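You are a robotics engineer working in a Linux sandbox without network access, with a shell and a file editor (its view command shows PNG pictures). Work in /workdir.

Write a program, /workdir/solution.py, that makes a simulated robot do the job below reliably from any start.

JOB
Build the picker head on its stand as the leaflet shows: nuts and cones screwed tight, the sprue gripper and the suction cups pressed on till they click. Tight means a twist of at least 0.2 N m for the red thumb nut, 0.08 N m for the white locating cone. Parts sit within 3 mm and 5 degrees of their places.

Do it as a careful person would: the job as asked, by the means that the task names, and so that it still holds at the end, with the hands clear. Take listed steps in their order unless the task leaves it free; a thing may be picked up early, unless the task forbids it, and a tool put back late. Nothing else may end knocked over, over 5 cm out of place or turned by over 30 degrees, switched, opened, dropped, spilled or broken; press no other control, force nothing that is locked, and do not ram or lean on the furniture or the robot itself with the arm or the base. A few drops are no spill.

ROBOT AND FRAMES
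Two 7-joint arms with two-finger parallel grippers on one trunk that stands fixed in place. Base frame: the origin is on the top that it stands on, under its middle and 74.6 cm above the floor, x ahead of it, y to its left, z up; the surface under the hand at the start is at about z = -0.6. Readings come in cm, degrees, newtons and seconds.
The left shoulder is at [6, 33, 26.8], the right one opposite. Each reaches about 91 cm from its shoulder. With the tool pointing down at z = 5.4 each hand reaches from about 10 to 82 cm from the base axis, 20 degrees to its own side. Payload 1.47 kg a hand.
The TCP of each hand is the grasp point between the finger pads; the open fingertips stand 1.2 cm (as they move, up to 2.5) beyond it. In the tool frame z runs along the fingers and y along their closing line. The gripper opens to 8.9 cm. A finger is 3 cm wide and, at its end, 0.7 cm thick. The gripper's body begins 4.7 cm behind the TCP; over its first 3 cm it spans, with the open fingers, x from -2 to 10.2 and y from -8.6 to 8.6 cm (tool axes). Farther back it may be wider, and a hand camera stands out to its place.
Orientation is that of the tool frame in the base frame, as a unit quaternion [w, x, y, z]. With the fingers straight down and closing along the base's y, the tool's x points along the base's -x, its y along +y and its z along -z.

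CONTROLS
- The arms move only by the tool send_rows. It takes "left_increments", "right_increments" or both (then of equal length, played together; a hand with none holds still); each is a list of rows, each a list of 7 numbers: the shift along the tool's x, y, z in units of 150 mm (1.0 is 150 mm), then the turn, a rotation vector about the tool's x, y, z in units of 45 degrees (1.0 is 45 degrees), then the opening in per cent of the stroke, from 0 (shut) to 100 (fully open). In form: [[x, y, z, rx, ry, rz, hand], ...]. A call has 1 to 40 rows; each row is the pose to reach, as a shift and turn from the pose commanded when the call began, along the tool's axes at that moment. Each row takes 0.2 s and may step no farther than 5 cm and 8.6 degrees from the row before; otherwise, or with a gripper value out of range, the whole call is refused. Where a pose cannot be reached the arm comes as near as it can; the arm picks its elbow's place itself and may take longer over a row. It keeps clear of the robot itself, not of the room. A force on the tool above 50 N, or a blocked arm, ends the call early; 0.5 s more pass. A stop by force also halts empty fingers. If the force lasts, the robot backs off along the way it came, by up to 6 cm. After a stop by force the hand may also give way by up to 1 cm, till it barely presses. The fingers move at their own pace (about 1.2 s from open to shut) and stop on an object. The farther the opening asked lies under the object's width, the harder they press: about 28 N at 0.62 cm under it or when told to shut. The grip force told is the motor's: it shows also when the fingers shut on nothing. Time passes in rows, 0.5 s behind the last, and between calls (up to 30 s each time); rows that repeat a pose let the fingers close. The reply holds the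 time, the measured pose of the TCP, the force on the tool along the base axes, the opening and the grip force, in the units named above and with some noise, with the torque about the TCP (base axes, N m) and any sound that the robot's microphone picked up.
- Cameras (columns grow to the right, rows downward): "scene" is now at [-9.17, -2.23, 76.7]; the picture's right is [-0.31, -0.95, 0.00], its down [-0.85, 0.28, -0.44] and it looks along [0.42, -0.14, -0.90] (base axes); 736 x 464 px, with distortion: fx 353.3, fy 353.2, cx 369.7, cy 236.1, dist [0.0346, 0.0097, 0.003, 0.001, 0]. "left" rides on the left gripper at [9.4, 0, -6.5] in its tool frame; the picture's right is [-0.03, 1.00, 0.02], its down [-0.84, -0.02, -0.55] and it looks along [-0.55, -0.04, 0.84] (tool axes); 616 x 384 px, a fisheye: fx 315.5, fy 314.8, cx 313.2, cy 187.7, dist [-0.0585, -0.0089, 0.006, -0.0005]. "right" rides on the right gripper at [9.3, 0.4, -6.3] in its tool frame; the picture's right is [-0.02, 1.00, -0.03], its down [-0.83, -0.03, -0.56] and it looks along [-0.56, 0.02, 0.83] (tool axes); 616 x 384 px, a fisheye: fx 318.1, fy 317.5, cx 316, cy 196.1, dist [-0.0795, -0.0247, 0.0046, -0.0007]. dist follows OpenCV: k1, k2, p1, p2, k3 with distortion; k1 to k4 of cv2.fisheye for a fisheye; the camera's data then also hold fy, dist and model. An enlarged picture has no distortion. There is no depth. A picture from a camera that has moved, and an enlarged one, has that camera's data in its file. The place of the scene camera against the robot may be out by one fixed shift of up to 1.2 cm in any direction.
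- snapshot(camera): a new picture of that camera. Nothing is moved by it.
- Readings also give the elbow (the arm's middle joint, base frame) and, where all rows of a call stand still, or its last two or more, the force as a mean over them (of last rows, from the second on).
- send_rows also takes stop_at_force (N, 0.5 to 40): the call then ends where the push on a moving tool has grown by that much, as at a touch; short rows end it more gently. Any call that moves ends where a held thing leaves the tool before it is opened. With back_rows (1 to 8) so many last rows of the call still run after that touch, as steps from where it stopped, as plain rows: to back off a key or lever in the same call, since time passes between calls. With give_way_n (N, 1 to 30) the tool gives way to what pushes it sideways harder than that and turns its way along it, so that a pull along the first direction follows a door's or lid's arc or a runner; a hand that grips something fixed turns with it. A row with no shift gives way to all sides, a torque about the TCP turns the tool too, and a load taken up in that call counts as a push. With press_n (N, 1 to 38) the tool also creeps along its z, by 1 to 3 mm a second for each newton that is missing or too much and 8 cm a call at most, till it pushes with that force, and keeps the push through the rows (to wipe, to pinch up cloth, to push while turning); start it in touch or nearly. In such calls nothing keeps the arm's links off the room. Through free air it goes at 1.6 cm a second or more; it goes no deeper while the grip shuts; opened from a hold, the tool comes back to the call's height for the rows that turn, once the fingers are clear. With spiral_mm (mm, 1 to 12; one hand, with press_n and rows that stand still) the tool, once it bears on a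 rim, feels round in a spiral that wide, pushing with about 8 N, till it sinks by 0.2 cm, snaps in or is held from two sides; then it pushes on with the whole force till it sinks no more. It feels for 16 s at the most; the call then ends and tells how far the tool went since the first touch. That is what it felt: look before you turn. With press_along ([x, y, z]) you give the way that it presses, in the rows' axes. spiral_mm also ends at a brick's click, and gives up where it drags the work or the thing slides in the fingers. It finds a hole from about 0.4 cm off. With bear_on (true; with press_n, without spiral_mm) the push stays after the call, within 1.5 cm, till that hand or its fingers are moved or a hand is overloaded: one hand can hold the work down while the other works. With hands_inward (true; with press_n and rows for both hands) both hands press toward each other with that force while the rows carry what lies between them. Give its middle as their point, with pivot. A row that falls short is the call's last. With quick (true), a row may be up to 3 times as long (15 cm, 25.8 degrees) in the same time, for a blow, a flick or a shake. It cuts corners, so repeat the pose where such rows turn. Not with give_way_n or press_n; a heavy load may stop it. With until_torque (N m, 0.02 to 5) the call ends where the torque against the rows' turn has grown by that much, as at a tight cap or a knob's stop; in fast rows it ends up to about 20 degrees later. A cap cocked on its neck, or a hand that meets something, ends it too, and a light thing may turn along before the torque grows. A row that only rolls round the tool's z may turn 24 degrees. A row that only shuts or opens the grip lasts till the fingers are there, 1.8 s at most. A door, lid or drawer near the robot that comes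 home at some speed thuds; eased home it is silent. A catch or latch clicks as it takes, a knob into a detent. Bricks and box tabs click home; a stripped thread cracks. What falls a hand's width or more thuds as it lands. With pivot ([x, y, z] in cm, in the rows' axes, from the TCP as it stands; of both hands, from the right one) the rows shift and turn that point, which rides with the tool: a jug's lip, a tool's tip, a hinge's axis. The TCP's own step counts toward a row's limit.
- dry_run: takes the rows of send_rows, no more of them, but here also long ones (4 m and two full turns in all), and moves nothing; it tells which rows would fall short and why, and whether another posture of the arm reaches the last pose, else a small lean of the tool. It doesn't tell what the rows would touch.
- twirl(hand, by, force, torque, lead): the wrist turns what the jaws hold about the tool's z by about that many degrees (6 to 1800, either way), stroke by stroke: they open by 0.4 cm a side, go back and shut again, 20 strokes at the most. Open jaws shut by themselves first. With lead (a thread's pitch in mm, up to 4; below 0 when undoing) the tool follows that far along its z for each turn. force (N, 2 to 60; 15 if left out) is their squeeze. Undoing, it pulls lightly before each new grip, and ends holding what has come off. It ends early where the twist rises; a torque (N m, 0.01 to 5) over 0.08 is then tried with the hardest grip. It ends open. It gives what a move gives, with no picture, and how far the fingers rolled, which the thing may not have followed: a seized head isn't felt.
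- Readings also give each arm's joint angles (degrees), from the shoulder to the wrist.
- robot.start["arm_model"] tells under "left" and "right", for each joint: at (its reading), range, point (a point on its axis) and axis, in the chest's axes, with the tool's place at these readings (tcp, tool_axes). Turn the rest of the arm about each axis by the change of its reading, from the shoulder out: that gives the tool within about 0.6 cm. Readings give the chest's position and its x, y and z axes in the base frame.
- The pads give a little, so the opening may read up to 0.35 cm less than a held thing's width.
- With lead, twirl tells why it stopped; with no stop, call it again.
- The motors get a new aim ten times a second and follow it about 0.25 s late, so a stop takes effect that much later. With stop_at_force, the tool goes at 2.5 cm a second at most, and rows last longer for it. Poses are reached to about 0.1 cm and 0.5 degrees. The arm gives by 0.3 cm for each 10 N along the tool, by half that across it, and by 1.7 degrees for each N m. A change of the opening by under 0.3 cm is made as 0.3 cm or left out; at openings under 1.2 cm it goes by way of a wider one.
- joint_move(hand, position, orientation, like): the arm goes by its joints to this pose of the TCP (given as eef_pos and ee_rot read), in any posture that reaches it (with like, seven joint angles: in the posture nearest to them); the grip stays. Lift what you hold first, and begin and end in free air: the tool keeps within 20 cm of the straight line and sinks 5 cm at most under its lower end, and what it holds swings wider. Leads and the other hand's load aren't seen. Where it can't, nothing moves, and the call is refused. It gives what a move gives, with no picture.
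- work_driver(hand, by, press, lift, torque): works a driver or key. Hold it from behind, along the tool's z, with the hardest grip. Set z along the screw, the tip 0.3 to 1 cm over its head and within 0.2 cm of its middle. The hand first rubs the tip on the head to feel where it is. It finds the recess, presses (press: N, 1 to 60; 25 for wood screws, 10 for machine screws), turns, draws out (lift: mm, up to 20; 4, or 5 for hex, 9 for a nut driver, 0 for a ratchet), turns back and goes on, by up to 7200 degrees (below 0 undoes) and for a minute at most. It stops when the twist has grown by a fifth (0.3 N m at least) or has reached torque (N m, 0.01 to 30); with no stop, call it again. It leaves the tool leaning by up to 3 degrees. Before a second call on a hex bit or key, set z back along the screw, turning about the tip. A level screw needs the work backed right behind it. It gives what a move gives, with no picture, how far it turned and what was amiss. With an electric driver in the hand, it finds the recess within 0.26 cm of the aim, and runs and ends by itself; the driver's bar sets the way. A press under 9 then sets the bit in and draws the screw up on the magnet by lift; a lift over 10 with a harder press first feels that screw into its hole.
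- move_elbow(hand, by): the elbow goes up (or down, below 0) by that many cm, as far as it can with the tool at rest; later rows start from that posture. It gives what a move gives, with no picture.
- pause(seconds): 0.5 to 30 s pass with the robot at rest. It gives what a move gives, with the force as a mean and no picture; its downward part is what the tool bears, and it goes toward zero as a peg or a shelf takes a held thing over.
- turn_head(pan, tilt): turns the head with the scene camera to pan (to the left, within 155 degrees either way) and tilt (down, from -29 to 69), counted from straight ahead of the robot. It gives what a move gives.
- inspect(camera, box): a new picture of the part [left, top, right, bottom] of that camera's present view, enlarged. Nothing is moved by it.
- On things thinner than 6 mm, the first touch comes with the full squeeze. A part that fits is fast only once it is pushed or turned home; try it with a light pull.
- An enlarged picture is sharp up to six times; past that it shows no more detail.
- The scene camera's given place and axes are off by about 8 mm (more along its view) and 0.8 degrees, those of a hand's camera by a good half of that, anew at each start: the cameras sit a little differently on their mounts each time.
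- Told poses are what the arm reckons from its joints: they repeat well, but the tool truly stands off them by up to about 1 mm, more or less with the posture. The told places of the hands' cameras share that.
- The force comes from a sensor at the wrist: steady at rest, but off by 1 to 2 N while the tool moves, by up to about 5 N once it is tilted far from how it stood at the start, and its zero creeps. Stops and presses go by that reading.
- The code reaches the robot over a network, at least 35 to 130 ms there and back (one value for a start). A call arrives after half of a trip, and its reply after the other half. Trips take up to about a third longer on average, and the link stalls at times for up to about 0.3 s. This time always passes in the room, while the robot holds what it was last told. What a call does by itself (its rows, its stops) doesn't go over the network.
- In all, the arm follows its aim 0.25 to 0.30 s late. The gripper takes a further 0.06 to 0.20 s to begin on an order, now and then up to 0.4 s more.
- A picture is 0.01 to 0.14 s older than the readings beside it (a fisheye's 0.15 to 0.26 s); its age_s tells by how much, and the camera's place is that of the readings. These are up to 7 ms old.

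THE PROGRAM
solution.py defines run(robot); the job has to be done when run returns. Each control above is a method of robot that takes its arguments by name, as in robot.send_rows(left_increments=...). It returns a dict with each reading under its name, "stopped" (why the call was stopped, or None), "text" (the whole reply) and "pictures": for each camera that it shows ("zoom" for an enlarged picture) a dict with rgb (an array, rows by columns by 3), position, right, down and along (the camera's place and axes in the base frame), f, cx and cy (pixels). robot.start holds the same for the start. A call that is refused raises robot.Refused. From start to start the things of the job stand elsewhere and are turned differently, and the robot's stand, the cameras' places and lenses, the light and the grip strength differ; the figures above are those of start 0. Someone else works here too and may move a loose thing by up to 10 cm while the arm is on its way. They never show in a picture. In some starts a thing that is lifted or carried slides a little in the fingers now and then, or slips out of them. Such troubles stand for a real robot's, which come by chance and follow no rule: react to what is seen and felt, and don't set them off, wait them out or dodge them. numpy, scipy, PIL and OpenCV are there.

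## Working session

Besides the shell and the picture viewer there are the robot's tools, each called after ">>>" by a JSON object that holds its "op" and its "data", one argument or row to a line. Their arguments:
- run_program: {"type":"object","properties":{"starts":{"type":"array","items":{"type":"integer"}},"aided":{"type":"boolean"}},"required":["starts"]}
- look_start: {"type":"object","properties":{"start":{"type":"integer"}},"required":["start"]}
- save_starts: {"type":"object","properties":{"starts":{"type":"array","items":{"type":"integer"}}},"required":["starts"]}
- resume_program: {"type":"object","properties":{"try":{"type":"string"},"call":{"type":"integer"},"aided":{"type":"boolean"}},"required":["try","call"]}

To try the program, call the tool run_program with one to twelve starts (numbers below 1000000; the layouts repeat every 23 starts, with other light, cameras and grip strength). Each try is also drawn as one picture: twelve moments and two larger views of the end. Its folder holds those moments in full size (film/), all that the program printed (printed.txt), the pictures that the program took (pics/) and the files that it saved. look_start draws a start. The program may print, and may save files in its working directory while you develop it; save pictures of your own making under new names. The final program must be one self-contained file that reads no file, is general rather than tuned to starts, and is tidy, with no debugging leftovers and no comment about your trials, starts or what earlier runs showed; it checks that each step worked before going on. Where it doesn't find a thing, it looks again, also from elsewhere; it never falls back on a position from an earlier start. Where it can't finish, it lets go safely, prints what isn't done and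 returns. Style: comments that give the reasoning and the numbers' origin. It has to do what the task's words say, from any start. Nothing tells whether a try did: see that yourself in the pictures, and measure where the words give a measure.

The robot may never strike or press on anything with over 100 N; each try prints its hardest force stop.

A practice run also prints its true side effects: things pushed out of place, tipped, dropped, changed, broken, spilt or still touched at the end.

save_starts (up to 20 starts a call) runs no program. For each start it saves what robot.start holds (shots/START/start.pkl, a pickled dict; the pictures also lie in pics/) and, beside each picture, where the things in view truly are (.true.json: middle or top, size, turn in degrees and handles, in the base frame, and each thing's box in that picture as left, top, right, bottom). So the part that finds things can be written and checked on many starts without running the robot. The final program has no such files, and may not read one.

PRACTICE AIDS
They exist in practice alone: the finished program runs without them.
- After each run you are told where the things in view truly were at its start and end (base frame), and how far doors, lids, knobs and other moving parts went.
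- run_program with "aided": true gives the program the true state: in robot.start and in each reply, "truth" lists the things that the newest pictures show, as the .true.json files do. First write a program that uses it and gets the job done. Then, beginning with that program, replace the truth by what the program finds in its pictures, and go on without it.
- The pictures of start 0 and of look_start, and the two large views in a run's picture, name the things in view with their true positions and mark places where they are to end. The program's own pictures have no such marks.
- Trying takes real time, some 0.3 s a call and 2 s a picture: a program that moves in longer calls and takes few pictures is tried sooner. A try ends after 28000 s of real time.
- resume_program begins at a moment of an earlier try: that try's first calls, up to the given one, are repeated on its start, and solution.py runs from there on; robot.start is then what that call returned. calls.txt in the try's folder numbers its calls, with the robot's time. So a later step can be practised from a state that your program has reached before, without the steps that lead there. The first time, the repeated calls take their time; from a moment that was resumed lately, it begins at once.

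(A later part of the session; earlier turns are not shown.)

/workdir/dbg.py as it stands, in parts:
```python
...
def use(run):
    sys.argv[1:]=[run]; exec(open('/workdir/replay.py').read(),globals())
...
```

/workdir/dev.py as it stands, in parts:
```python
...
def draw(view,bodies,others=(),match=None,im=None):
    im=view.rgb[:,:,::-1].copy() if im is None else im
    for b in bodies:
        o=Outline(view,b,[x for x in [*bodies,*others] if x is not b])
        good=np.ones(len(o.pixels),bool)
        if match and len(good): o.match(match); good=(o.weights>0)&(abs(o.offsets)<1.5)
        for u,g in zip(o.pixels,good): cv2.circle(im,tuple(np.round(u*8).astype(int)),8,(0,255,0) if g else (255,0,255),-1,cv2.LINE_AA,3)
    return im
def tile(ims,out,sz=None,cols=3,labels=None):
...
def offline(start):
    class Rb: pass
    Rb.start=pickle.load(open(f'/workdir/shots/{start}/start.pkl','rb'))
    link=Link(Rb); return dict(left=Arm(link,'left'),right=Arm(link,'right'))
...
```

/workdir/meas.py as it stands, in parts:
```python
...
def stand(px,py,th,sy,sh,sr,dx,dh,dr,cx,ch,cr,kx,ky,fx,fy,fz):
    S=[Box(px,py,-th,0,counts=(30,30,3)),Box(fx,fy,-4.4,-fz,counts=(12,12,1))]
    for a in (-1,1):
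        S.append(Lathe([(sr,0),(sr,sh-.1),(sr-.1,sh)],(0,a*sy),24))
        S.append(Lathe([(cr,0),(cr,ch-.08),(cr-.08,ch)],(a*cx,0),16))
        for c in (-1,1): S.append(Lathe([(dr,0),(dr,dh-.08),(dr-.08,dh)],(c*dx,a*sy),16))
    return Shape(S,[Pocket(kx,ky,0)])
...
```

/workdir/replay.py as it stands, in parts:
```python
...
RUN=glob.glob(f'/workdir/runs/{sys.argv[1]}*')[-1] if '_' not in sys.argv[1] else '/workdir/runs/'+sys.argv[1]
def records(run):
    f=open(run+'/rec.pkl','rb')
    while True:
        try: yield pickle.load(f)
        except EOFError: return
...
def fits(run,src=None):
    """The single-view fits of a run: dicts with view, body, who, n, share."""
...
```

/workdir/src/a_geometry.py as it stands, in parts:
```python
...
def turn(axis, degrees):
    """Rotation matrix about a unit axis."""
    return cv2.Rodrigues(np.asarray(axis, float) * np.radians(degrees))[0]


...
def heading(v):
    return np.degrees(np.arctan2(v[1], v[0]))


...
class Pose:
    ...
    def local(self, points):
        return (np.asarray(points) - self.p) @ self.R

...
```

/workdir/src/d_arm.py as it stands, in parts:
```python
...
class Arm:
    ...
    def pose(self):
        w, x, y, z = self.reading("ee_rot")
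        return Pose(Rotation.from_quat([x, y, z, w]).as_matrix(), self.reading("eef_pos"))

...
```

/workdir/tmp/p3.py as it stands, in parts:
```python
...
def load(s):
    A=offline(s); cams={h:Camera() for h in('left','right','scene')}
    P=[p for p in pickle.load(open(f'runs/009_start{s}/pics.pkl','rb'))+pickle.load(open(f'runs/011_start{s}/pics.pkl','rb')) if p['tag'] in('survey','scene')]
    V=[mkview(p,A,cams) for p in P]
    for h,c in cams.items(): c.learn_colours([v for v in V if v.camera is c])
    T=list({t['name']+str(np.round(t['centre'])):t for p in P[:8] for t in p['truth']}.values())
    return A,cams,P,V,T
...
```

```bash
cd /workdir && cat harness.py main.py dbg.py ed.py lg.py && ls runs | tail -20
```

```text
import pickle,time,traceback,sys,functools,os
OUT=os.getcwd()
LOG=open('log.txt','w'); REC=open('rec.pkl','wb'); DEPTH=[0]; NCALL=[0]; CPU=[time.process_time()]
np.set_printoptions(precision=2,suppress=True,linewidth=200)
def say(*a): print(' '*DEPTH[0]+' '.join(map(str,a)),file=LOG,flush=True)
def fmt(x):
    if isinstance(x,Part): return f'{x.kind.name.split()[-1]}@{fmt(x.middle)}/{x.lean:.0f}'
    if isinstance(x,Body): return f'body@{fmt(x.pose.p)}y{heading(x.pose.R[:,0]):.1f}k{x.scale:.3f}'
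    if isinstance(x,Reach): return f'{x.arm.name[0].upper()}{fmt(x.pose)}o{x.opening:.1f}c{x.cost:.1f}'
    if isinstance(x,Pose): return f'{fmt(x.p)}y{wrap(heading(x.R[:,1])-90):.0f}p{np.degrees(np.arcsin(np.clip(x.R[2,0],-1,1))):.0f}'
    if isinstance(x,Grip): return f'G({x.yaw:.0f},{x.pitch:.0f},{x.aside})'
    if isinstance(x,Arm): return x.name[0].upper()
    if isinstance(x,View): return 'view'
    if isinstance(x,Kind): return x.name
    if isinstance(x,np.ndarray): return '['+' '.join(f'{v:.2f}' if len(x)<7 else f'{v:.0f}' for v in x.ravel()[:9])+']'
    if isinstance(x,(list,tuple)): return '('+' '.join(map(fmt,x[:16]))+')' if not (x and isinstance(x[0],View)) else f'{len(x)}views'
    if isinstance(x,(float,np.floating)): return f'{x:.2f}'
    return str(x)[:60]
def record(control,a,r): pickle.dump((control,a,{**r,'pictures':{k:{**p,'rgb':cv2.imencode('.png',np.asarray(p['rgb'],np.uint8),[cv2.IMWRITE_PNG_COMPRESSION,1])[1]} for k,p in r.get('pictures',{}).items()}}),REC); REC.flush()
_call=Link.__call__
def _logged(self,control,**a):
    cpu=time.process_time()-CPU[0]
    h=a.get('hand') or a.get('camera') or ('left' if 'left_increments' in a else 'right' if 'right_increments' in a else '')
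    opt={k:v for k,v in a.items() if k not in('hand','camera','left_increments','right_increments','position','orientation','like')}
    try: r=_call(self,control,**a)
    except Trouble as e:
        pickle.dump((control,a,str(e)),REC); REC.flush(); say('. REFUSED',control,h,a.get('position'),str(e)[:200]); CPU[0]=time.process_time(); raise
    NCALL[0]+=1
    record(control,a,r)
    t=[l for l in r['text'].split('\n') if not l.startswith(('left_','right_','chest','head','time','stopped','stops so','left joints','right joints','every row'))]
    line=[f'. {NCALL[0]}',r.get('time',''),f'cpu{cpu:.0f}' if cpu>1.5 else '',control.replace('send_rows','rows'),h[:1].upper(),len(a.get(h+'_increments',[])) or '',opt or '']
    if control in('send_rows','joint_move','twirl'): line+=[fmt(np.array(r[h+'_eef_pos'])),'F',r[h+'_contact_force'],'w',r[h+'_gripper_width'],r[h+'_grasp_force']]
    if control in('joint_move','twirl'): line+=[fmt(np.array(r[h+'_joint angles']))]
    if control=='joint_move' and abs(np.array(r[h+'_joint angles'])-a['like']).max()>5: line+=['UNLIKE',fmt(np.array(a['like']))]
    if r['stopped']: line+=['STOP:',r['stopped'].split('; the commanded')[0]]
    if control not in('snapshot','inspect'): line+=[t or '']
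    if control!='pause' or t or cpu>1.5: say(*[x for x in line if x!=''])
    CPU[0]=time.process_time()
    return r
Link.__call__=_logged
def trace(cls,*names,enter=True,nargs=9):
    for name in names:
        f=getattr(cls,name,None) if cls else globals().get(name)
        if f is None: continue
        def make(f,name):
            @functools.wraps(f)
            def g(*a,**k):
                args=' '.join(fmt(x) for x in a[bool(cls):][:nargs] if not callable(x) or isinstance(x,Pose))
                if enter: say('>',name,args)
                DEPTH[0]+=1
                try: r=f(*a,**k)
                except Trouble as e:
                    DEPTH[0]-=1
                    if not getattr(e,'said',0):
                        say('!',name,'TROUBLE',e); e.said=1
                        if 'JOB' in globals() and not os.path.exists(f'{OUT}/t{NCALL[0]}.gz'): JOB.args=a[1:]; dump_state(JOB,f'{OUT}/t{NCALL[0]}.gz')
                    raise
                DEPTH[0]-=1
                if r is not None or not enter: say('<',name,'' if enter else args,'=',fmt(r))
                return r
            return g
        if cls: setattr(cls,name,make(f,name))
        else: globals()[name]=make(f,name)
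def _named(): return {k:v for k,v in globals().items() if isinstance(v,(Kind,Shape)) and k.isupper() or isinstance(v,type) and v.__module__==Pose.__module__}
def dump_state(job,path):
    N={id(v):k for k,v in _named().items()}; N[id(job.link.robot)]='ROBOT'
    class P(pickle.Pickler):
        def persistent_id(s,o): return N.get(id(o))
    import gzip
    with gzip.open(path,'wb',1) as f: P(f).dump(job)
def load_state(path,robot=None):
    class U(pickle.Unpickler):
        def persistent_load(s,k): return robot if k=='ROBOT' else globals()[k]
    import gzip
    return U(gzip.open(path)).load()
trace(Hands,'find_walls','survey','approach','go_to_any',nargs=1)
trace(Job,'calibrate','feel_plate','update_map','locate','pick','measure_load','put_down','move_aside','clear_the_stand','insert','screw_tight','press_home','inspect_seat','make_ready','recover')
trace(Planner,'direct','moving',enter=False)
trace(Planner,'route',enter=False,nargs=1)
trace(None,'find_stand','find_leaflet','find_bench','adjust_cameras',enter=False,nargs=0)
_fit=fit_body; FITS=open('fits.pkl','wb')
def fit_body(views,body,*a,**k):
    r=_fit(views,body,*a,**k); who=sys._getframe(1).f_code.co_name
    if len(views)==1: v=views[0]; pickle.dump(dict(n=NCALL[0],who=who,kind=getattr(body,'kind',None) and body.kind.name,R=r[0].pose.R,p=r[0].pose.p,k=r[0].scale,share=r[1],cam=(v.camera.fix.R,v.camera.fix.p,v.camera.white,v.camera.bench),stand=JOB.room.stand and (JOB.room.stand.pose.R,JOB.room.stand.pose.p),level=JOB.room.level),FITS); FITS.flush()
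    if len(views)==1: say('~',who,fmt(r[0]),'moved',fmt(r[0].middle-body.middle),fmt(turn_vector(r[0].pose.R@body.pose.R.T)),'share',fmt(r[1]))
    return r
_map=Room.map_parts
def _m(self,*a): _map(self,*a); say('MAP',fmt(self.loose),'rack',fmt(self.rack),'level',fmt(self.level))
Room.map_parts=_m
_fill=Job.fill
def _f(self,seat,*a):
    say('=== FILL',len(self.room.built),fmt(seat),'call',NCALL[0]); dump_state(self,f'{OUT}/f{len(self.room.built)}.gz'); return _fill(self,seat,*a)
Job.fill=_f
class Enough(BaseException): pass
_recover=Job.recover; TROUBLES=[]; MAXT=6
def _r(self,t):
    TROUBLES.append(t)
    if len(TROUBLES)>MAXT: raise Enough
    return _recover(self,t)
Job.recover=_r
_init=Job.__init__
def _i(self,robot): _init(self,robot); globals()['JOB']=self
Job.__init__=_i
_run=run
def run(robot):
    record('start',{},robot.start)
    try: _run(robot)
    except Enough: print('too many troubles')
    except Exception: say(traceback.format_exc()); print('EXC',traceback.format_exc()[-700:])
import sys
def use(run):
    sys.argv[1:]=[run]; exec(open('/workdir/replay.py').read(),globals())
def st(run,name):
    import os
    p=f'/workdir/runs/{run}/{name}.gz'; return load_state(p if os.path.exists(p) else f'/workdir/runs/{run}/replay/{name}.gz')
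def why(j,arm,q,opening=None,load=None):
    pl=j.planner; o=pl.other(arm); T=arm.forward(q)[0]; f,p=pl.hand(T,opening or arm.opening); g=arm.balls(q); G=dict(fing=f,palm=p,up=g[1],fore=g[2],wrist=g[3]); out=[]
    if load: G['load']=balls(load.moved(T).skin(.6),0)
    for n,b in G.items():
        for ob,m in j.room.obstacles():
            v=j.room.gap(b,[(ob,m)])
            if v<1.5 and v<j.room.gap(b,[]): out.append(f"{n}-{'clutter' if isinstance(ob,Clutter) else fmt(ob)}:{v:.1f}")
        for w,v in dict(wall=j.room.gap(b,[]),floor=j.room.floor_gap(b),other=ball_gap(b,pl.whole_arm(o,o.joints))).items():
            if v<1.5: out.append(f'{n}-{w}:{v:.1f}')
        if n in('fing','palm','load'):
            for w,x in zip(('col','up','fore'),g):
                if ball_gap(b,x)<1.5: out.append(f'{n}-{w}:{ball_gap(b,x):.1f}')
    return out
def sub(f,a,b):
    f=f if '/' in f or f.endswith('.py') else __import__('glob').glob(f'/workdir/src/{f}_*.py')[0]
    s=open(f).read(); assert s.count(a)==1,(f,s.count(a),a); open(f,'w').write(s.replace(a,b))
"""lg.py RUN            -> troubles with context
   lg.py RUN a b [all]  -> calls a..b"""
import sys,glob,re
for run in sorted(glob.glob(f'/workdir/runs/{sys.argv[1]}'+('' if '_' in sys.argv[1] else '*'))):
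    L=open(run+'/log.txt').read().split('\n')
    def short(l):
        l=re.sub(r'stopped in row \d+ \(\w+ hand\): ','',l).replace('the force on the tool changed by as much as was asked','touch').replace("{'stop_at_force': ","{s")
        return re.sub(r'^ +',lambda m:' '*(len(m.group())//2),l).replace(', ',' ').replace("'",'')[:230]
    if len(sys.argv)==2:
        print('##',run[14:]); n=0
        for l in L:
            m=re.match(r' *\. (\d+)',l); n=int(m.group(1)) if m else n
            if 'TROUBLE' in l or 'REFUSED' in l or 'thud' in l or ('STOP' in l and not any(w in l for w in('as much as was asked','rose to the torque','sank and bears'))): print(n,short(l).strip())
        print('fills',[int(l.split()[-1]) for l in L if l.startswith('=== FILL')],'spirals',sum('spiral_mm' in l for l in L),'end',n)
    else:
        n=0
        for l in L:
            m=re.match(r' *\. (\d+)',l); n=int(m.group(1)) if m else n
            if int(sys.argv[2])<=n<=int(sys.argv[3]) and (len(sys.argv)>4 or not re.search(r'joint_move(?!.*STOP)|snapshot|inspect [LR]|dry_run . \d+$|go_to_any|< route . = \(',l)): print(short(l))
009_start2
009_start4
009_start5
009_start6
009_start9
011_start0
011_start10
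011_start11
011_start2
011_start4
011_start5
011_start6
011_start9
012_start0
013_start0
014_start0
015_start0
015_start2
015_start4
015_start6
```

```bash
cd /workdir && cat replay.py dev.py rp.py && ls runs/015_start2 runs/015_start2/replay && cat shots/0/*scene*.true.json 2>/dev/null | head -60; ls shots/0 shots/0/pics
```

```text
"""python3 -i replay.py RUN [stop_call]: replays the recorded replies through the present sources (log in tmp/replay/log.txt)."""
import os,sys,glob
exec(open('/workdir/dev.py').read())
RUN=glob.glob(f'/workdir/runs/{sys.argv[1]}*')[-1] if '_' not in sys.argv[1] else '/workdir/runs/'+sys.argv[1]
def records(run):
    f=open(run+'/rec.pkl','rb')
    while True:
        try: yield pickle.load(f)
        except EOFError: return
def decode(r): return {**r,'pictures':{k:{**p,'rgb':cv2.imdecode(p['rgb'],-1)} for k,p in r['pictures'].items()}}
class Done(BaseException): pass
class Replayer:
    class Refused(Exception): pass
    def __init__(s,run,stop):
        s.it=records(run); s.start=decode(next(s.it)[2]); s.n=0; s.stop=stop
    def __getattr__(s,name):
        def f(**a):
            if s.n>=s.stop: raise Done('stop')
            c,b,r=next(s.it,(None,)*3)
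            if c!=name or a.get('hand')!=b.get('hand') or a.get('camera')!=b.get('camera'): raise Done(f'diverged at {s.n+1}: {name} vs {c}')
            if isinstance(r,str): raise s.Refused(r)
            s.n+=1; return decode(r)
        return f
def include(f):
    os.makedirs(RUN+'/replay',exist_ok=True); os.chdir(RUN+'/replay'); exec(compile(open(f'/workdir/{f}.py').read(),f'/workdir/{f}.py','exec'),globals()); os.chdir('/workdir')
include('harness'); REC=open('/dev/null','wb')
def record(*a): pass
def replay(stop=1e9):
    global FR
    include('main')
    try: _run(Replayer(RUN,stop))
    except Done as e:
        print(e); FR={}; tb=e.__traceback__
        while tb: FR[tb.tb_frame.f_code.co_name]=tb.tb_frame.f_locals; tb=tb.tb_next
def fits(run,src=None):
    """The single-view fits of a run: dicts with view, body, who, n, share."""
    P={};n=-1;rd={}
    for c,a,r in records(run):
        if isinstance(r,str): continue
        n+=1; rd={**rd,**r}
        if c in('snapshot','inspect'): P[n]=a['camera'],rd
    f=open((src or run)+'/fits.pkl','rb'); out=[]
    class F(dict):
        def __missing__(s,key):
            h,r=P[s['n']]; w,x,y,z=r[h+'_ee_rot']; s['tool']=Pose(Rotation.from_quat([x,y,z,w]).as_matrix(),r[h+'_eef_pos']); s['truth']=r.get('truth'); s['hand']=h
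            s['view']=View(list(decode(r)['pictures'].values())[0],Camera(Pose(*s['cam'][:2]),*s['cam'][2:]),[Body(finger_shape(r[h+'_gripper_width']),s['tool'])],[]); return s[key]
    while True:
        try: d=F(pickle.load(f))
        except EOFError: return out
        kind=[k for k in KINDS if k.name==d['kind']]
        d['body']=Part(kind[0].shape,Pose(d['R'],d['p']),d['k'],kind[0]) if kind else Body(STAND,Pose(d['R'],d['p']),d['k']); out.append(d)
import glob,pickle,json,sys,time
for f in sorted(glob.glob('/workdir/src/*.py')): exec(compile(open(f).read(),f,'exec'))
def draw(view,bodies,others=(),match=None,im=None):
    im=view.rgb[:,:,::-1].copy() if im is None else im
    for b in bodies:
        o=Outline(view,b,[x for x in [*bodies,*others] if x is not b])
        good=np.ones(len(o.pixels),bool)
        if match and len(good): o.match(match); good=(o.weights>0)&(abs(o.offsets)<1.5)
        for u,g in zip(o.pixels,good): cv2.circle(im,tuple(np.round(u*8).astype(int)),8,(0,255,0) if g else (255,0,255),-1,cv2.LINE_AA,3)
    return im
def tile(ims,out,sz=None,cols=3,labels=None):
    H=max(i.shape[0] for i in ims);W=max(i.shape[1] for i in ims);o=[]
    for k,im in enumerate(ims):
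        c=np.zeros((H,W,3),np.uint8); c[:im.shape[0],:im.shape[1]]=im
        if sz: c=cv2.resize(c,(sz,sz*H//W),interpolation=cv2.INTER_AREA)
        if labels is not None: cv2.putText(c,str(labels[k]),(5,16),0,.5,(0,255,255),1,cv2.LINE_AA)
        o.append(c)
    while len(o)%cols: o.append(o[0]*0)
    cv2.imwrite(out,np.vstack([np.hstack(o[i:i+cols]) for i in range(0,len(o),cols)]))
def tri(views,px):
    A=np.zeros((3,3));b=np.zeros(3)
    for v,u in zip(views,px):
        d=v.rays(np.array(u,float));M=np.eye(3)-np.outer(d,d);A+=M;b+=M@v.pose.p
    return np.linalg.solve(A,b)
np.set_printoptions(precision=3,suppress=True,linewidth=160)
def offline(start):
    class Rb: pass
    Rb.start=pickle.load(open(f'/workdir/shots/{start}/start.pkl','rb'))
    link=Link(Rb); return dict(left=Arm(link,'left'),right=Arm(link,'right'))
def mkview(p,A,cams):
    own=[Body(finger_shape(p['w']),Pose(*p['tool']))] if 'tool' in p else []
    B=[]
    for h,a in A.items():
        q=np.array(p['joints'][h]); g=a.balls(q); B+=g[:2]
        if h!=p['cam']: B+=g[2:]; T=a.forward(q)[0]; own+=[Body(PALM,T),Body(finger_shape(8.9),T)]
    return View(p['pic'],cams[p['cam']],own,np.vstack(B))
import sys
exec(open('/workdir/replay.py').read()); replay(int(sys.argv[2]))
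runs/015_start2:
calls.txt
film
film.png
fits.pkl
log.txt
pics
printed.txt
rec.pkl
replay
solution.py

runs/015_start2/replay:
f0.gz
f1.gz
f2.gz
f3.gz
fits.pkl
log.txt
rec.pkl
t101.gz
t102.gz
t104.gz
t149.gz
t150.gz
t186.gz
t315.gz
t316.gz
shots/0:
pics
start.pkl

shots/0/pics:
000_left.json
000_left.png
000_left.true.json
000_right.json
000_right.png
000_right.true.json
000_scene.json
000_scene.png
000_scene.true.json
```

```bash
cd /workdir && python3 lg.py 015_start2 280 320 && cat tr.py && head -c 1500 shots/0/pics/000_scene.true.json
```

```text
. 280 712.6 twirl R {by: 1800 force: 15 torque: 0.3 lead: 1.25} [29.61 10.97 9.20] F [0.6 0.6 0.4] w 3.92 0.0 [51 17 11 120 -4 44 26] STOP: the twist at the wrist rose to the torque asked for [fingers rolled: 20.0 strokes: 2]
. 281 714.0 rows R 1 [29.61 10.97 9.20] F [0.5 0.7 0.4] w 3.64 0.1
. 282 715.5 rows R 4 [29.56 10.98 11.85] F [0.7 0.4 0.4] w 3.64 0.0
. 283 716.9 rows R 4 [29.62 10.90 18.05] F [0.6 0.6 0.3] w 3.64 0.1
< screw_tight  = True
> approach R[29.59 10.95 9.10]y-45p0o3.7c1.5
> inspect_seat R nut@[29.59 10.95 6.99]/0
. 286 721.2 rows R 1 [29.55 10.92 18.02] F [0.7 0.4 0.4] w 6.04 0.2
~ seat_as_seen body@[25.95 14.50 4.02]y45.7k1.057 moved [-0.01 0.01 -0.02] [-0.00 0.00 -0.02] share 0.85
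~ inspect_seat nut@[29.53 11.01 7.09]/0 moved [0.00 0.00 -0.02] [-0.10 0.04 0.00] share 0.52
< inspect_seat  = (nut@[29.53 11.01 7.09]/0 0.12)
=== FILL 3 nut@[22.33 18.04 6.99]/0 call 289
< direct nut@[22.33 18.04 6.99]/0 = (nut@[30.80 24.50 0.23]/0 R[30.80 24.50 2.33]y-180p0o4.1c3.1 G(180,0,0))
> pick nut@[30.80 24.50 0.23]/0 R[30.80 24.50 2.33]y-180p0o4.1c3.1 G(180,0,0)
. 290 725.5 cpu2 rows R 1 [29.55 10.92 18.01] F [0.7 0.6 0.3] w 4.04 0.1
> approach R[30.80 24.50 2.33]y-180p0o4.1c3.1
> locate R nut@[30.80 24.50 0.23]/0
 ~ fit_resting nut@[30.82 24.49 0.23]/0 moved [-0.01 -0.04 -0.00] [0.00 -0.00 0.00] share 0.73
 ~ fit_resting nut@[31.07 24.04 0.71]/90 moved [0.03 -0.03 -0.00] [-0.00 -0.00 -0.76] share 0.33
 ~ fit_resting nut@[31.01 24.96 0.71]/90 moved [-0.02 -0.01 0.00] [-0.00 0.00 -1.31] share 0.46
 ~ fit_resting nut@[30.57 24.57 0.23]/180 moved [0.04 0.09 0.00] [0.00 0.00 -0.00] share 0.30
 ~ fit_resting nut@[30.82 24.49 0.23]/0 moved [0.02 -0.01 -0.00] [0.00 -0.00 0.00] share 0.72
 ~ fit_resting nut@[30.82 24.49 0.23]/0 moved [-0.00 -0.00 -0.00] [0.00 -0.00 0.00] share 0.72
< locate  = nut@[30.82 24.49 0.23]/0
. 297 735.1 rows R 1 [30.85 24.50 9.35] F [0.6 0.4 0.5] w 4.04 0.0
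. 298 738.8 rows R 15 {s4} [30.79 24.48 2.40] F [0.5 0.3 0.4] w 4.04 0.1
. 299 740.8 rows R 1 [30.78 24.48 2.38] F [0.7 0.4 0.4] w 2.68 27.1
. 300 741.8 rows R 2 [30.78 24.48 2.38] F [0.7 0.5 0.4] w 2.68 27.1
. 301 743.2 rows R 4 [30.78 24.47 4.42] F [0.8 0.5 0.0] w 2.68 26.8
. 302 744.5 rows R 3 [30.82 24.43 9.31] F [0.7 0.8 0.4] w 2.6 25.5
> insert R nut@[22.33 18.04 6.99]/0
> approach R[22.31 18.06 9.10]y135p0o3.7c3.5
. 305 747.9 rows R 3 [22.31 18.09 13.63] F [0.8 0.5 0.1] w 2.6 25.8
> measure_load R
 ~ measure_load nut@[22.32 18.06 11.47]/1 moved [0.00 -0.01 -0.00] [0.11 0.08 -0.00] share 0.30
 ~ measure_load nut@[22.60 17.80 12.34]/23 moved [-0.03 0.03 -0.05] [0.10 0.06 0.01] share 0.35
~ seat_as_seen body@[26.01 14.52 4.04]y45.7k1.057 moved [0.04 0.03 0.01] [-0.00 -0.00 -0.01] share 0.80
. 309 751.1 rows R 5 {s4} [22.32 18.15 11.63] F [0.9 0.7 0.1] w 2.6 25.7
. 310 751.9 rows R 1 {s4} [22.32 18.12 11.55] F [0.8 0.6 0.3] w 2.6 25.6
. 311 753.2 rows R 13 {s4} [22.32 18.14 11.50] F [0.7 -0.1 0.8] w 2.6 26.1 STOP: touch
. 312 766.7 rows R 2 {press_n: 6 spiral_mm: 2} [21.98 17.77 11.36] F [0.4 -0.1 1.1] w 2.6 25.8 STOP: it sank and bears again or is held from two sides [the right tool went since the first touch: [-0.34 -0.36 -0.12]]
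. 313 779.1 rows R 2 {press_n: 6 spiral_mm: 4} [21.14 17.50 10.66] F [0.5 0.6 1.1] w 2.6 26.5 STOP: it sank and bears again or is held from two sides [the right tool went since the first touch: [-0.85 -0.3 -0.72]]
. 314 780.5 rows R 4 [21.14 17.48 12.92] F [0.8 0.7 0.2] w 2.6 26.1
. 315 781.8 rows R 3 [21.14 17.49 18.05] F [0.7 0.6 0.1] w 2.6 26.0
! insert TROUBLE the thumb nut does not go onto its seat
> recover the thumb nut does not go onto its seat
> put_down R 0
 > approach R[-12.90 -11.94 2.38]y90p0o4.1c0.8
 < route R = None
 < route R = None
 ! approach TROUBLE there is no clear way for the right arm
> put_down R 0
 > approach R[-12.87 -11.95 2.38]y60p0o4.1c0.8
 < route R = None
 < route R = None
 ! approach TROUBLE there is no clear way for the right arm
> put_down R 0
 > approach R[-12.85 -11.98 2.38]y30p0o4.1c0.8
 < route R = None
 < route R = None
 ! approach TROUBLE there is no clear way for the right arm
> approach R[22.29 18.05 9.10]y165p0o3.7c1.6
> inspect_seat R nut@[22.33 18.04 6.99]/0
import json,glob,pickle,sys
for s in map(int,sys.argv[1:]):
    T={}
    for f in glob.glob(f'shots/{s}/pics/*.true.json'):
        for t in json.load(open(f))['things']:
            T[(t['name'],tuple(t.get('centre',t.get('top',[]))))]=t
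    st=pickle.load(open(f'shots/{s}/start.pkl','rb'))
    print('---',s,st['left_eef_pos'],st['right_eef_pos'],st['head pan, tilt'],st['chest position'],st['left_joint angles'],st['right_joint angles'])
    o={}
    for k in sorted(T):
        t=T[k]; o.setdefault((t['name'],tuple(t['size'])),[]).append(f"{k[1]} y{t['yaw']:.0f} t{t['tilt']}")
    for k,v in o.items(): print(k[0].split()[-1],k[1],'; '.join(v))
{"time_s": 0.0, "things": [{"name": "aluminium rail", "centre": [12.2, -12.2, 0.4], "size": [17.7, 2.2, 2.0], "yaw": -62.0, "tilt": 0, "foot_top_z": [-0.6, 1.4], "box": [350, 257, 412, 322]}, {"name": "aluminium rail", "centre": [39.9, 1.8, 0.4], "size": [17.7, 2.2, 2.0], "yaw": 99.0, "tilt": 0, "foot_top_z": [-0.6, 1.4], "box": [257, 185, 328, 224]}, {"name": "brass cup stem", "centre": [44.2, -32.7, 1.7], "size": [1.7, 1.7, 4.7], "yaw": 104.0, "tilt": 0, "foot_top_z": [-0.6, 4.1], "box": [413, 147, 420, 160]}, {"name": "brass cup stem", "centre": [25.2, -52.1, 1.7], "size": [1.7, 1.7, 4.7], "yaw": -31.0, "tilt": 0, "foot_top_z": [-0.6, 4.1]}, {"name": "brass cup stem", "centre": [26.0, -38.4, 1.7], "size": [1.7, 1.7, 4.7], "yaw": 128.0, "tilt": 0, "foot_top_z": [-0.6, 4.1], "box": [461, 198, 470, 210]}, {"name": "brass cup stem", "centre": [38.0, -29.2, 1.7], "size": [1.7, 1.7, 4.7], "yaw": 24.0, "tilt": 0, "foot_top_z": [-0.6, 4.1], "box": [409, 168, 416, 181]}, {"name": "red thumb nut", "centre": [25.7, -26.3, 0.2], "size": [2.6, 2.5, 1.6], "yaw": 30.0, "tilt": 0, "foot_top_z": [-0.6, 1.0], "box": [414, 215, 425, 226]}, {"name": "white locating cone", "centre": [37.6, -18.0, 0.4], "size": [2.0, 2.0, 6.6], "yaw": 56.0, "tilt": 90, "foot_top_z": [-0.6, 1.4], "box": [358, 186, 384, 195]}, {"name": "red thumb nut", "centre": [16.0, -46.4, 0.2], "size": [2.6, 2.5, 1.6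], "yaw": 168.0, "tilt": 0, "foot_top_z": [-0.6, 1.0]}, {"name": "white locating cone", "centre": [31.0, -2.9, 
```

```bash
cd /workdir && cat tmp/p4.py; cat tmp/p2.py; python3 lg.py 015
```

```text
# offline planner test on true layouts
exec(open('/workdir/dev.py').read()); 
import os; os.chdir('/workdir/tmp'); exec(open('/workdir/harness.py').read()); os.chdir('/workdir')
NAMES={'rail':RAIL,'nut':NUT,'cone':CONE,'gripper':SPRUE,'stem':STEM,'cup':CUP}
def true_parts(s,room):
    P=pickle.load(open(f'runs/009_start{s}/pics.pkl','rb'))
    T=list({t['name']+str(np.round(t['centre'])):t for p in P[:8] for t in p['truth']}.values()); out=[]
    for t in T:
        k=NAMES.get(t['name'].split()[-1])
        if not k: continue
        p=list(resting_parts(k,room.scale,room.level))[int(k in(CONE,SPRUE))]
        near=[q for q in room.loose if q.kind is k and level_distance(q.middle,np.array(t['centre']))<1.5]
        yaw=heading(near[0].pose.axis) if near and k in(CONE,SPRUE) else t['yaw']
        p=p.spun(yaw); out.append(p.shifted([*(t['centre']-p.middle)[:2],0]))
    return out
for s in map(int,sys.argv[1:]):
    A=offline(s); room=pickle.load(open(f'tmp/room{s}.pkl','rb'))
    for p in room.loose: p.kind=[k for k in KINDS if k.name==p.kind.name][0]
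    room.loose=true_parts(s,room); room.clutter=None; arms=list(A.values()); pl=Planner(room,arms); print('== start',s)
    for kind in KINDS:
        for place in kind.seats:
            seat=room.seat(kind,place); t0=time.time(); o=[]
            for it in range(3):
                plan=pl.direct(seat)
                if plan: o+=['direct',fmt(plan),fmt(pl.mounting(plan[1].arm,seat))]; room.loose.remove(plan[0]); break
                for p in [p for p in room.loose if p.kind is kind]:
                    m=pl.moving(p); o+=['move',fmt(p),fmt(m)]
                    if m:
                        r,g,lean=m; held=p.moved(g.pose(p).inverse()); put=pl.putting(r.arm,held,g.pitch if lean is None else pl.righting_pitch(held,lean),g.closing(p)[1],p.middle,[p])
                        room.loose.remove(p); room.loose.append(held.moved(put[0].pose).resting_on(room.level)); o+=[fmt(put),'\n     ']; break
                else: o+=['STUCK']; break
            room.built.append(seat); print(f'{time.time()-t0:4.0f}s',*o,flush=True)
exec(open('/workdir/dev.py').read())
NAMES={'rail':RAIL,'nut':NUT,'cone':CONE,'gripper':SPRUE,'stem':STEM,'cup':CUP}
for s in map(int,sys.argv[1:]):
    A=offline(s); cams={h:Camera() for h in('left','right','scene')}
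    P=[p for p in pickle.load(open(f'runs/009_start{s}/pics.pkl','rb'))+pickle.load(open(f'runs/011_start{s}/pics.pkl','rb')) if p['tag'] in('survey','scene')]
    V=[mkview(p,A,cams) for p in P]
    for h,c in cams.items(): c.learn_colours([v for v in V if v.camera is c])
    T=list({t['name']+str(np.round(t['centre'])):t for p in P[:8] for t in p['truth']}.values())
    rl=[t for t in T if 'rail' in t['name']][0]
    room=Room(find_bench(V[8:])); V=V[:8]; room.level=rl['foot_top_z'][0]; room.leaflet=find_leaflet(V,room.bench,room.level); st=find_stand(V,room.bench,room.fixtures())
    k=rl['size'][0]/17.6; room.stand=Body(STAND,Pose(st.pose.R,[*st.pose.p[:2],room.level+4.4*k]),k)
    tl=[t for t in T if 'leaf' in t['name']][0]; leaf=room.leaflet
    t0=time.time(); room.map_parts(V,[]); t1=time.time(); room.map_fixtures(V)
    print(s,'lack',[room.lacking(k) for k in KINDS],bool(room.rack),round(t1-t0,1),round(time.time()-t1,1),'leaf',(leaf.pose.p[:2]-tl['centre'][:2]).round(1),round(leaf.scale*43.5-tl['size'][0],1))
    o=[]
    for p in room.loose:
        t=min((t for t in T if NAMES.get(t['name'].split()[-1]) is p.kind),key=lambda t:norm(t['centre']-p.middle)); o.append(f"{p.kind.name[-4:]} {level_distance(np.array(t['centre']),p.middle):.1f}/{p.lean:.0f}")
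    print('  ',*o)
    pickle.dump(room,open(f'tmp/room{s}.pkl','wb'))
## 015_start0
460 . REFUSED joint_move right [36.72914624996176 8.640346121705434 9.546288976947134] the robot refused: it found no way there; nothing moved
574 ! insert TROUBLE the sprue grippers seat is out of reach
638 ! insert TROUBLE the sprue grippers seat is out of reach
704 ! insert TROUBLE the sprue grippers seat is out of reach
772 ! insert TROUBLE the sprue grippers seat is out of reach
838 ! insert TROUBLE the sprue grippers seat is out of reach
902 ! insert TROUBLE the sprue grippers seat is out of reach
974 ! insert TROUBLE the sprue grippers seat is out of reach
fills [112, 239, 269, 314, 395, 438, 522] spirals 3 end 974
## 015_start2
101 ! approach TROUBLE there is no clear way for the right arm
102 ! approach TROUBLE there is no clear way for the right arm
102 ! approach TROUBLE there is no clear way for the right arm
102 ! approach TROUBLE there is no clear way for the right arm
103 . 103 215.6 cpu28 rows R 1 [19.86 9.76 16.71] F [0.0 0.4 -0.1] w 4.16 0.1 [heard: thud]
104 ! approach TROUBLE the cup stem left the fingers
149 ! approach TROUBLE there is no clear way for the right arm
150 ! approach TROUBLE there is no clear way for the right arm
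150 ! approach TROUBLE there is no clear way for the right arm
150 ! approach TROUBLE there is no clear way for the right arm
182 . 182 401.7 rows R 1 [40.62 -12.96 39.99] F [-0.1 0.3 0.3] w 3.76 0.1 [heard: thud]
186 ! approach TROUBLE the cup stem left the fingers
256 . REFUSED joint_move left [12.745492480701927 58.11241064722938 39.99999898459145] the robot refused: it found no way there; nothing moved
315 ! insert TROUBLE the thumb nut does not go onto its seat
316 ! approach TROUBLE there is no clear way for the right arm
316 ! approach TROUBLE there is no clear way for the right arm
316 ! approach TROUBLE there is no clear way for the right arm
321 . 321 796.7 rows R 1 [22.23 18.07 18.10] F [0.8 0.5 0.4] w 6.04 0.0 [heard: thud]
364 ! approach TROUBLE there is no clear way for the right arm
365 ! approach TROUBLE there is no clear way for the right arm
366 ! approach TROUBLE there is no clear way for the right arm
367 ! approach TROUBLE there is no clear way for the right arm
367 ! make_ready TROUBLE no thumb nut can be taken
fills [88, 181, 239, 289] spirals 3 end 367
## 015_start4
91 . REFUSED joint_move right [25.99599477685551 1.6233283607949964 40.00000010781176] the robot refused: it found no way there; nothing moved
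113 ! pick TROUBLE the cup stem needs another grip
282 ! approach TROUBLE there is no clear way for the left arm
283 ! put_down TROUBLE there is no place for the locating cone
284 ! put_down TROUBLE there is no place for the locating cone
284 ! put_down TROUBLE there is no place for the locating cone
315 . 315 804.0 rows L 1 [16.34 71.65 39.95] F [-0.2 0.7 0.0] w 3.24 0.0 [heard: thud]
320 ! approach TROUBLE the locating cone left the fingers
404 ! make_ready TROUBLE no locating cone can be taken
471 ! make_ready TROUBLE no locating cone can be taken
502 ! make_ready TROUBLE no locating cone can be taken
565 ! make_ready TROUBLE no locating cone can be taken
fills [107, 143, 174, 219, 266, 404] spirals 4 end 565
## 015_start6
578 ! put_down TROUBLE there is no place for the sprue gripper
579 ! put_down TROUBLE there is no place for the sprue gripper
580 ! put_down TROUBLE there is no place for the sprue gripper
580 ! put_down TROUBLE there is no place for the sprue gripper
580 ! make_ready TROUBLE no sprue gripper can be taken
580 ! put_down TROUBLE there is no place for the sprue gripper
580 ! put_down TROUBLE there is no place for the sprue gripper
580 ! put_down TROUBLE there is no place for the sprue gripper
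582 . 582 1390.3 rows L 1 [16.74 -23.24 19.47] F [-0.1 0.0 0.5] w 8.84 0.1 [heard: thud]
609 ! make_ready TROUBLE no sprue gripper can be taken
640 ! make_ready TROUBLE no sprue gripper can be taken
671 ! make_ready TROUBLE no sprue gripper can be taken
703 ! make_ready TROUBLE no sprue gripper can be taken
735 ! make_ready TROUBLE no sprue gripper can be taken
fills [103, 213, 277, 321, 409, 477, 555] spirals 1 end 735
```

```bash
cd /workdir && cat > tmp/v1.py <<'E'
exec(open('/workdir/dbg.py').read()); use('015_start2')
F=fits(RUN)
S=[f for f in F if f['who']=='measure_load' and f['kind']=='thumb nut']
print([(f['n'],round(f['share'],2)) for f in S])
ims=[]
for f in S[-4:]:
    ims.append(draw(f['view'],[f['body']],f['view'].own_bodies,match=3))
    print(f['n'],f['tool'].local(f['body'].middle),[ (t['centre'],t['tilt']) for t in f['truth'] if 'nut' in t['name']], f['body'].middle)
tile(ims,'tmp/o.png',sz=600,cols=2)
E
python3 tmp/v1.py
```

```text
[(262, np.float64(0.85)), (262, np.float64(0.85)), (307, np.float64(0.3)), (307, np.float64(0.35))]
262 [0.11 0.01 2.11] [([29.5, 11.1, 11.5], 0), ([30.9, 24.5, 0.2], 0)] [29.55 11.04 11.57]
262 [0.13 0.01 2.1 ] [([29.5, 11.1, 11.5], 0), ([30.9, 24.5, 0.2], 0)] [29.53 11.05 11.58]
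307 [0.04 0.01 2.2 ] [([29.6, 11.0, 7.0], 0), ([22.4, 18.0, 11.5], 52)] [22.32 18.06 11.47]
307 [ 0.42 -0.    1.33] [([29.6, 11.0, 7.0], 0), ([22.4, 18.0, 11.5], 52)] [22.6  17.8  12.34]
```

View /workdir/tmp/o.png

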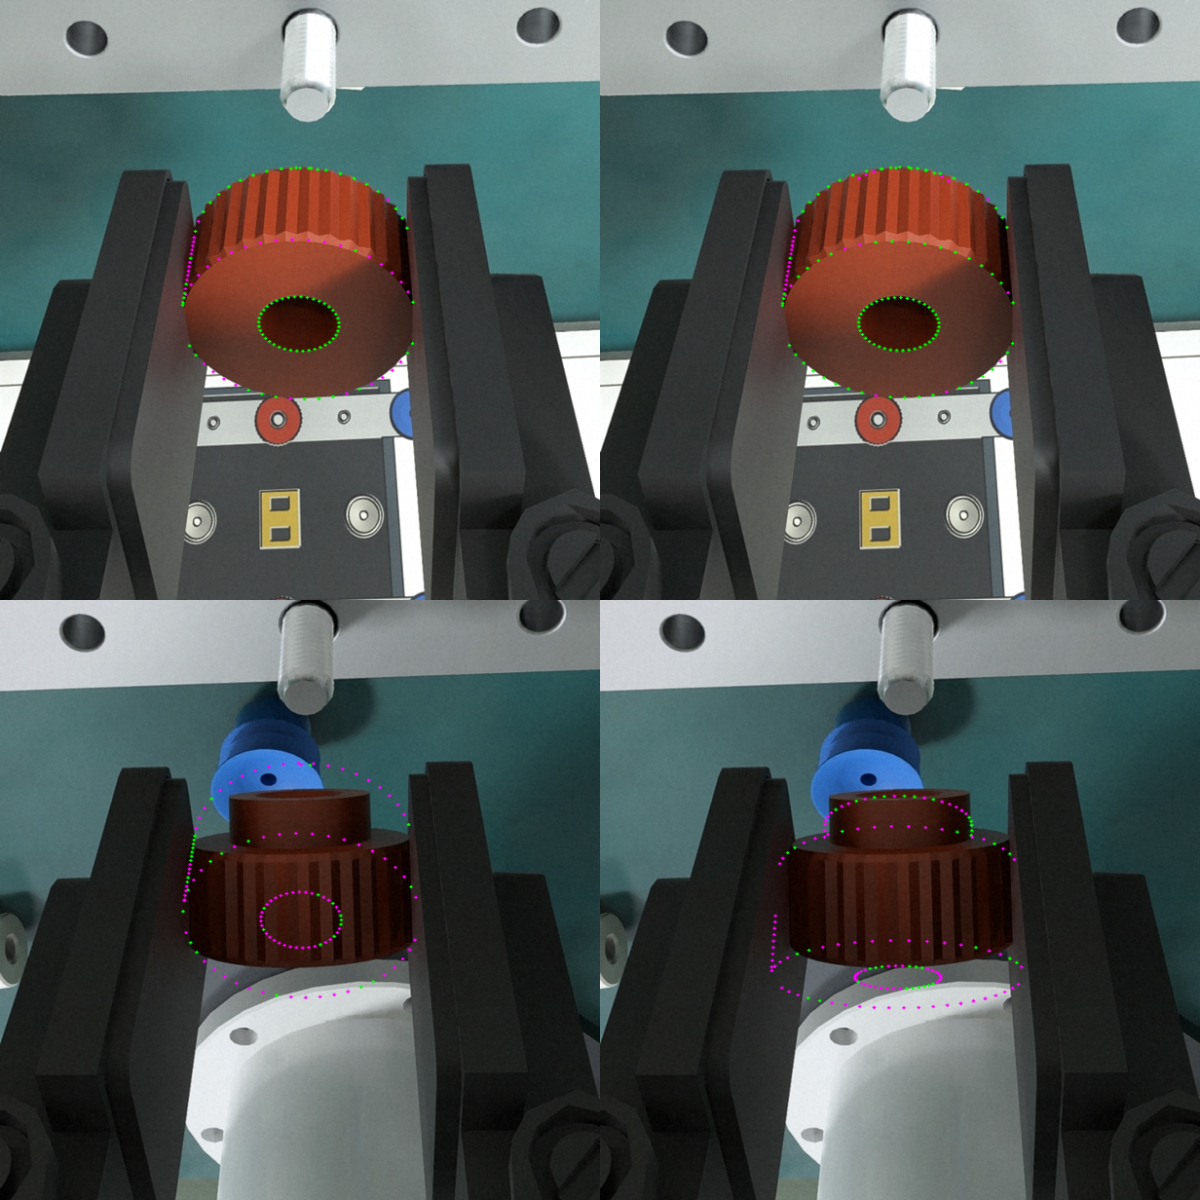

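```bash
cd /workdir && cat > tmp/v2.py <<'E'
exec(open('/workdir/dbg.py').read()); use('015_start2')
n=-1
for c,a,r in records(RUN):
    if isinstance(r,str): continue
    n+=1
    if 296<=n<=309: print(n,c,r.get('time'),r.get('right_eef_pos'),r.get('right_gripper_width'),r.get('right_grasp_force'),list(r.get('pictures',{})),[ (t['centre'],t['tilt'],t['yaw']) for t in r.get('truth',[]) if 'nut' in t['name']])
E
python3 tmp/v2.py; cat runs/015_start2/printed.txt | tail -20; python3 tr.py 2
```

```text
296 inspect None None None None ['zoom'] [([29.6, 11.0, 7.0], 0, 3.0), ([30.9, 24.5, 0.2], 0, -30.0)]
297 send_rows 735.1 [30.85, 24.5, 9.35] 4.04 0.0 [] [([29.6, 11.0, 7.0], 0, 3.0), ([30.9, 24.5, 0.2], 0, -30.0)]
298 send_rows 738.8 [30.79, 24.48, 2.4] 4.04 0.1 [] [([29.6, 11.0, 7.0], 0, 3.0), ([30.9, 24.5, 0.2], 0, -30.0)]
299 send_rows 740.8 [30.78, 24.48, 2.38] 2.68 27.1 [] [([29.6, 11.0, 7.0], 0, 3.0), ([30.9, 24.5, 0.3], 0, -30.0)]
300 send_rows 741.8 [30.78, 24.48, 2.38] 2.68 27.1 [] [([29.6, 11.0, 7.0], 0, 3.0), ([30.9, 24.5, 0.3], 0, -30.0)]
301 send_rows 743.2 [30.78, 24.47, 4.42] 2.68 26.8 [] [([29.6, 11.0, 7.0], 0, 3.0), ([30.8, 24.5, 2.4], 0, -30.0)]
302 send_rows 744.5 [30.82, 24.43, 9.31] 2.6 25.5 [] [([29.6, 11.0, 7.0], 0, 3.0), ([30.9, 24.4, 7.2], 53, -50.0)]
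303 joint_move 746.6 [22.32, 18.05, 18.06] 2.6 26.2 [] [([29.6, 11.0, 7.0], 0, 3.0), ([22.4, 18.0, 15.9], 52, -95.0)]
304 dry_run None None None None [] [([29.6, 11.0, 7.0], 0, 3.0), ([22.4, 18.0, 15.9], 52, -95.0)]
305 send_rows 747.9 [22.31, 18.09, 13.63] 2.6 25.8 [] [([29.6, 11.0, 7.0], 0, 3.0), ([22.4, 18.0, 11.5], 52, -95.0)]
306 pause 749.0 [22.31, 18.09, 13.67] 2.6 26.0 [] [([29.6, 11.0, 7.0], 0, 3.0), ([22.4, 18.0, 11.5], 52, -95.0)]
307 inspect None None None None ['zoom'] [([29.6, 11.0, 7.0], 0, 3.0), ([22.4, 18.0, 11.5], 52, -95.0)]
308 inspect None None None None ['zoom'] [([29.6, 11.0, 7.0], 0, 3.0), ([22.4, 18.0, 11.5], 52, -95.0)]
309 send_rows 751.1 [22.32, 18.15, 11.63] 2.6 25.7 [] [([29.6, 11.0, 7.0], 0, 3.0), ([22.4, 18.1, 9.5], 53, -95.0)]
Trying again: there is no clear way for the right arm.
Trying again: the cup stem left the fingers.
Trying again: there is no clear way for the right arm.
Trying again: the cup stem left the fingers.
Trying again: the thumb nut does not go onto its seat.
Trying again: there is no clear way for the right arm.
Trying again: no thumb nut can be taken.
too many troubles
--- 2 [42.51, 44.1, 32.38] [46.27, 0.14, 34.57] [17.8, 67.0] [0.01, -0.0, 26.81] [-36.6, -19.9, 16.4, 120.3, 5.6, 78.9, 157.8] [28.9, 9.0, 11.8, 86.9, -1.8, 84.3, -139.3]
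rail (18.6, 2.3, 2.1) (42.3, 47.9, 0.4) y133 t0; (47.4, 27.4, 0.4) y-140 t0
cup (2.7, 2.7, 2.6) (13.4, 0.8, 0.7) y-146 t0; (18.1, 24.4, 0.7) y174 t0; (21.3, 5.0, 0.7) y5 t0; (34.1, 21.1, 0.7) y-60 t0
stem (1.8, 1.8, 5.0) (-7.7, 7.5, 1.9) y-104 t0; (11.7, 11.9, 1.9) y176 t0; (20.2, 10.1, 1.9) y-63 t0; (23.1, -29.6, 1.9) y74 t0
leaflet (43.5, 20.0, 27.5) (53.6, 0.2, 13.1) y-131 t0
nut (2.7, 2.6, 1.7) (21.9, 28.1, 0.2) y-113 t0; (30.9, 24.5, 0.2) y-30 t0
gripper (2.1, 2.7, 7.4) (32.4, -22.3, 0.4) y170 t90
cone (2.1, 2.1, 7.0) (20.5, 38.3, 0.4) y63 t90; (32.8, 8.5, 0.4) y45 t90
```

```bash
cd /workdir && cat > tmp/lay.py <<'E'
exec(open('/workdir/dev.py').read())
L={}
for s in (0,2,4,5,6,9,10,11):
    P=pickle.load(open(f'runs/009_start{s}/pics.pkl','rb'))
    T=list({t['name']+str(np.round(t['centre'])):t for p in P[:8] for t in p['truth']}.values())
    room=pickle.load(open(f'tmp/room{s}.pkl','rb'))
    L[s]=dict(T=T,bench=(room.bench.pose.p,heading(room.bench.pose.R[:,0]),room.bench.shape.half),stand=(room.stand.pose.p,heading(room.stand.pose.R[:,0]),room.stand.scale),level=room.level,
      clutter=np.argwhere(room.clutter.field<0)+room.clutter.corner)
    print(s,sorted({(t['name'],tuple(t['size'])) for t in T if t['name'].split()[-1] not in('rail','nut','cone','gripper','stem','cup')}),L[s]['bench'])
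pickle.dump(L,open('tmp/layouts.pkl','wb'))
A=offline(0); print(A['left'].limits,A['right'].limits)
ims=[]
for s,l in L.items():
    im=np.full((450,600,3),255,np.uint8); px=lambda p:(int(300-p[1]*3.2),int(310-p[0]*3.2))
    def rect(c,yaw,sx,sy,col,th=-1):
        pts=np.array([px(np.array(c[:2])+turn(Z,yaw)[:2,:2]@[a*sx/2,b*sy/2]) for a,b in((1,1),(1,-1),(-1,-1),(-1,1))]); cv2.fillPoly(im,[pts],col) if th<0 else cv2.polylines(im,[pts],1,col)
    b=l['bench']; rect(b[0],b[1],2*b[2][0],2*b[2][1],(0,0,0),1); rect(l['stand'][0],l['stand'][1],12.2,13.3,(90,90,90))
    for c in l['clutter']: cv2.circle(im,px(c),1,(200,0,200),-1)
    for c,r in(((0,0),5.4),((6,33),6.3),((6,-33),6.3)): cv2.circle(im,px(c),int(r*3.2),(0,0,0),1)
    for t in l['T']:
        n=t['name'].split()[-1]; sz=t['size']; col=dict(rail=(150,150,150),nut=(0,0,255),cone=(0,160,0),gripper=(0,120,200),stem=(0,200,220),cup=(255,0,0)).get(n,(200,200,120))
        rect(t['centre'],t['yaw'],sz[2] if t['tilt']>45 and n in('cone','gripper') else sz[0],sz[1],col,-1 if n!='leaflet' else 1)
    cv2.putText(im,str(s),(5,20),0,.7,(0,0,0)); ims.append(im)
tile(ims,'tmp/o.png',cols=3)
E
python3 tmp/lay.py
```

```text
0 [('leaflet', (44.5, 20.4, 28.1)), ('safety goggles', (15.6, 15.1, 7.2)), ('stem rack', (17.1, 4.0, 2.8))] (array([ 34.812, -18.979,   0.   ]), np.float64(-2.3215255737304683), array([40.534, 70.618,  0.5  ]))
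2 [('leaflet', (43.5, 20.0, 27.5)), ('stem rack', (18.0, 4.2, 3.0)), ('two-way radio', (6.2, 3.7, 19.2))] (array([30.5,  9. ,  0. ]), np.float64(-45.0), array([40.659, 70.357,  0.5  ]))
4 [('leaflet', (44.6, 20.4, 28.2)), ('safety goggles', (16.8, 16.2, 7.8)), ('stem rack', (15.7, 3.7, 2.6))] (array([ 26.581, -16.572,   0.   ]), np.float64(-4.9697418212890625), array([41.084, 71.166,  0.5  ]))
5 [('leaflet', (42.2, 19.3, 26.6)), ('safety goggles', (16.3, 15.7, 7.5)), ('stem rack', (18.2, 4.3, 3.0))] (array([ 31. , -17.5,   0. ]), np.float64(0.0), array([39. , 68.5,  0.5]))
6 [('leaflet', (45.0, 20.7, 28.5)), ('safety goggles', (17.1, 16.5, 7.9)), ('stem rack', (16.4, 3.9, 2.7))] (array([28.973, -6.599,  0.   ]), np.float64(6.581944942474365), array([41.437, 72.041,  0.5  ]))
9 [('leaflet', (44.8, 20.6, 28.3)), ('stem rack', (17.4, 4.1, 2.9))] (array([ 30.35 , -21.388,   0.   ]), np.float64(-1.245368957519531), array([41.132, 70.798,  0.5  ]))
10 [('leaflet', (40.7, 18.6, 25.7)), ('safety goggles', (15.9, 15.4, 7.4)), ('stem rack', (17.0, 4.0, 2.8))] (array([28.582, -8.4  ,  0.   ]), np.float64(5.826342105865478), array([40.189, 68.674,  0.5  ]))
11 [('leaflet', (39.7, 18.2, 25.1)), ('safety goggles', (17.3, 16.7, 8.0)), ('stem rack', (16.5, 3.9, 2.7))] (array([ 30.359, -15.323,   0.   ]), np.float64(3.0127873420715328), array([39.603, 69.351,  0.5  ]))
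[[-170.  170.]
 [-113.  115.]
 [-170.  170.]
 [  -2.  180.]
 [-170.  170.]
 [ -90.  173.]
 [-167.  167.]] [[-170.  170.]
 [-113.  115.]
 [-170.  170.]
 [  -2.  180.]
 [-170.  170.]
 [ -90.  173.]
 [-167.  167.]]
```

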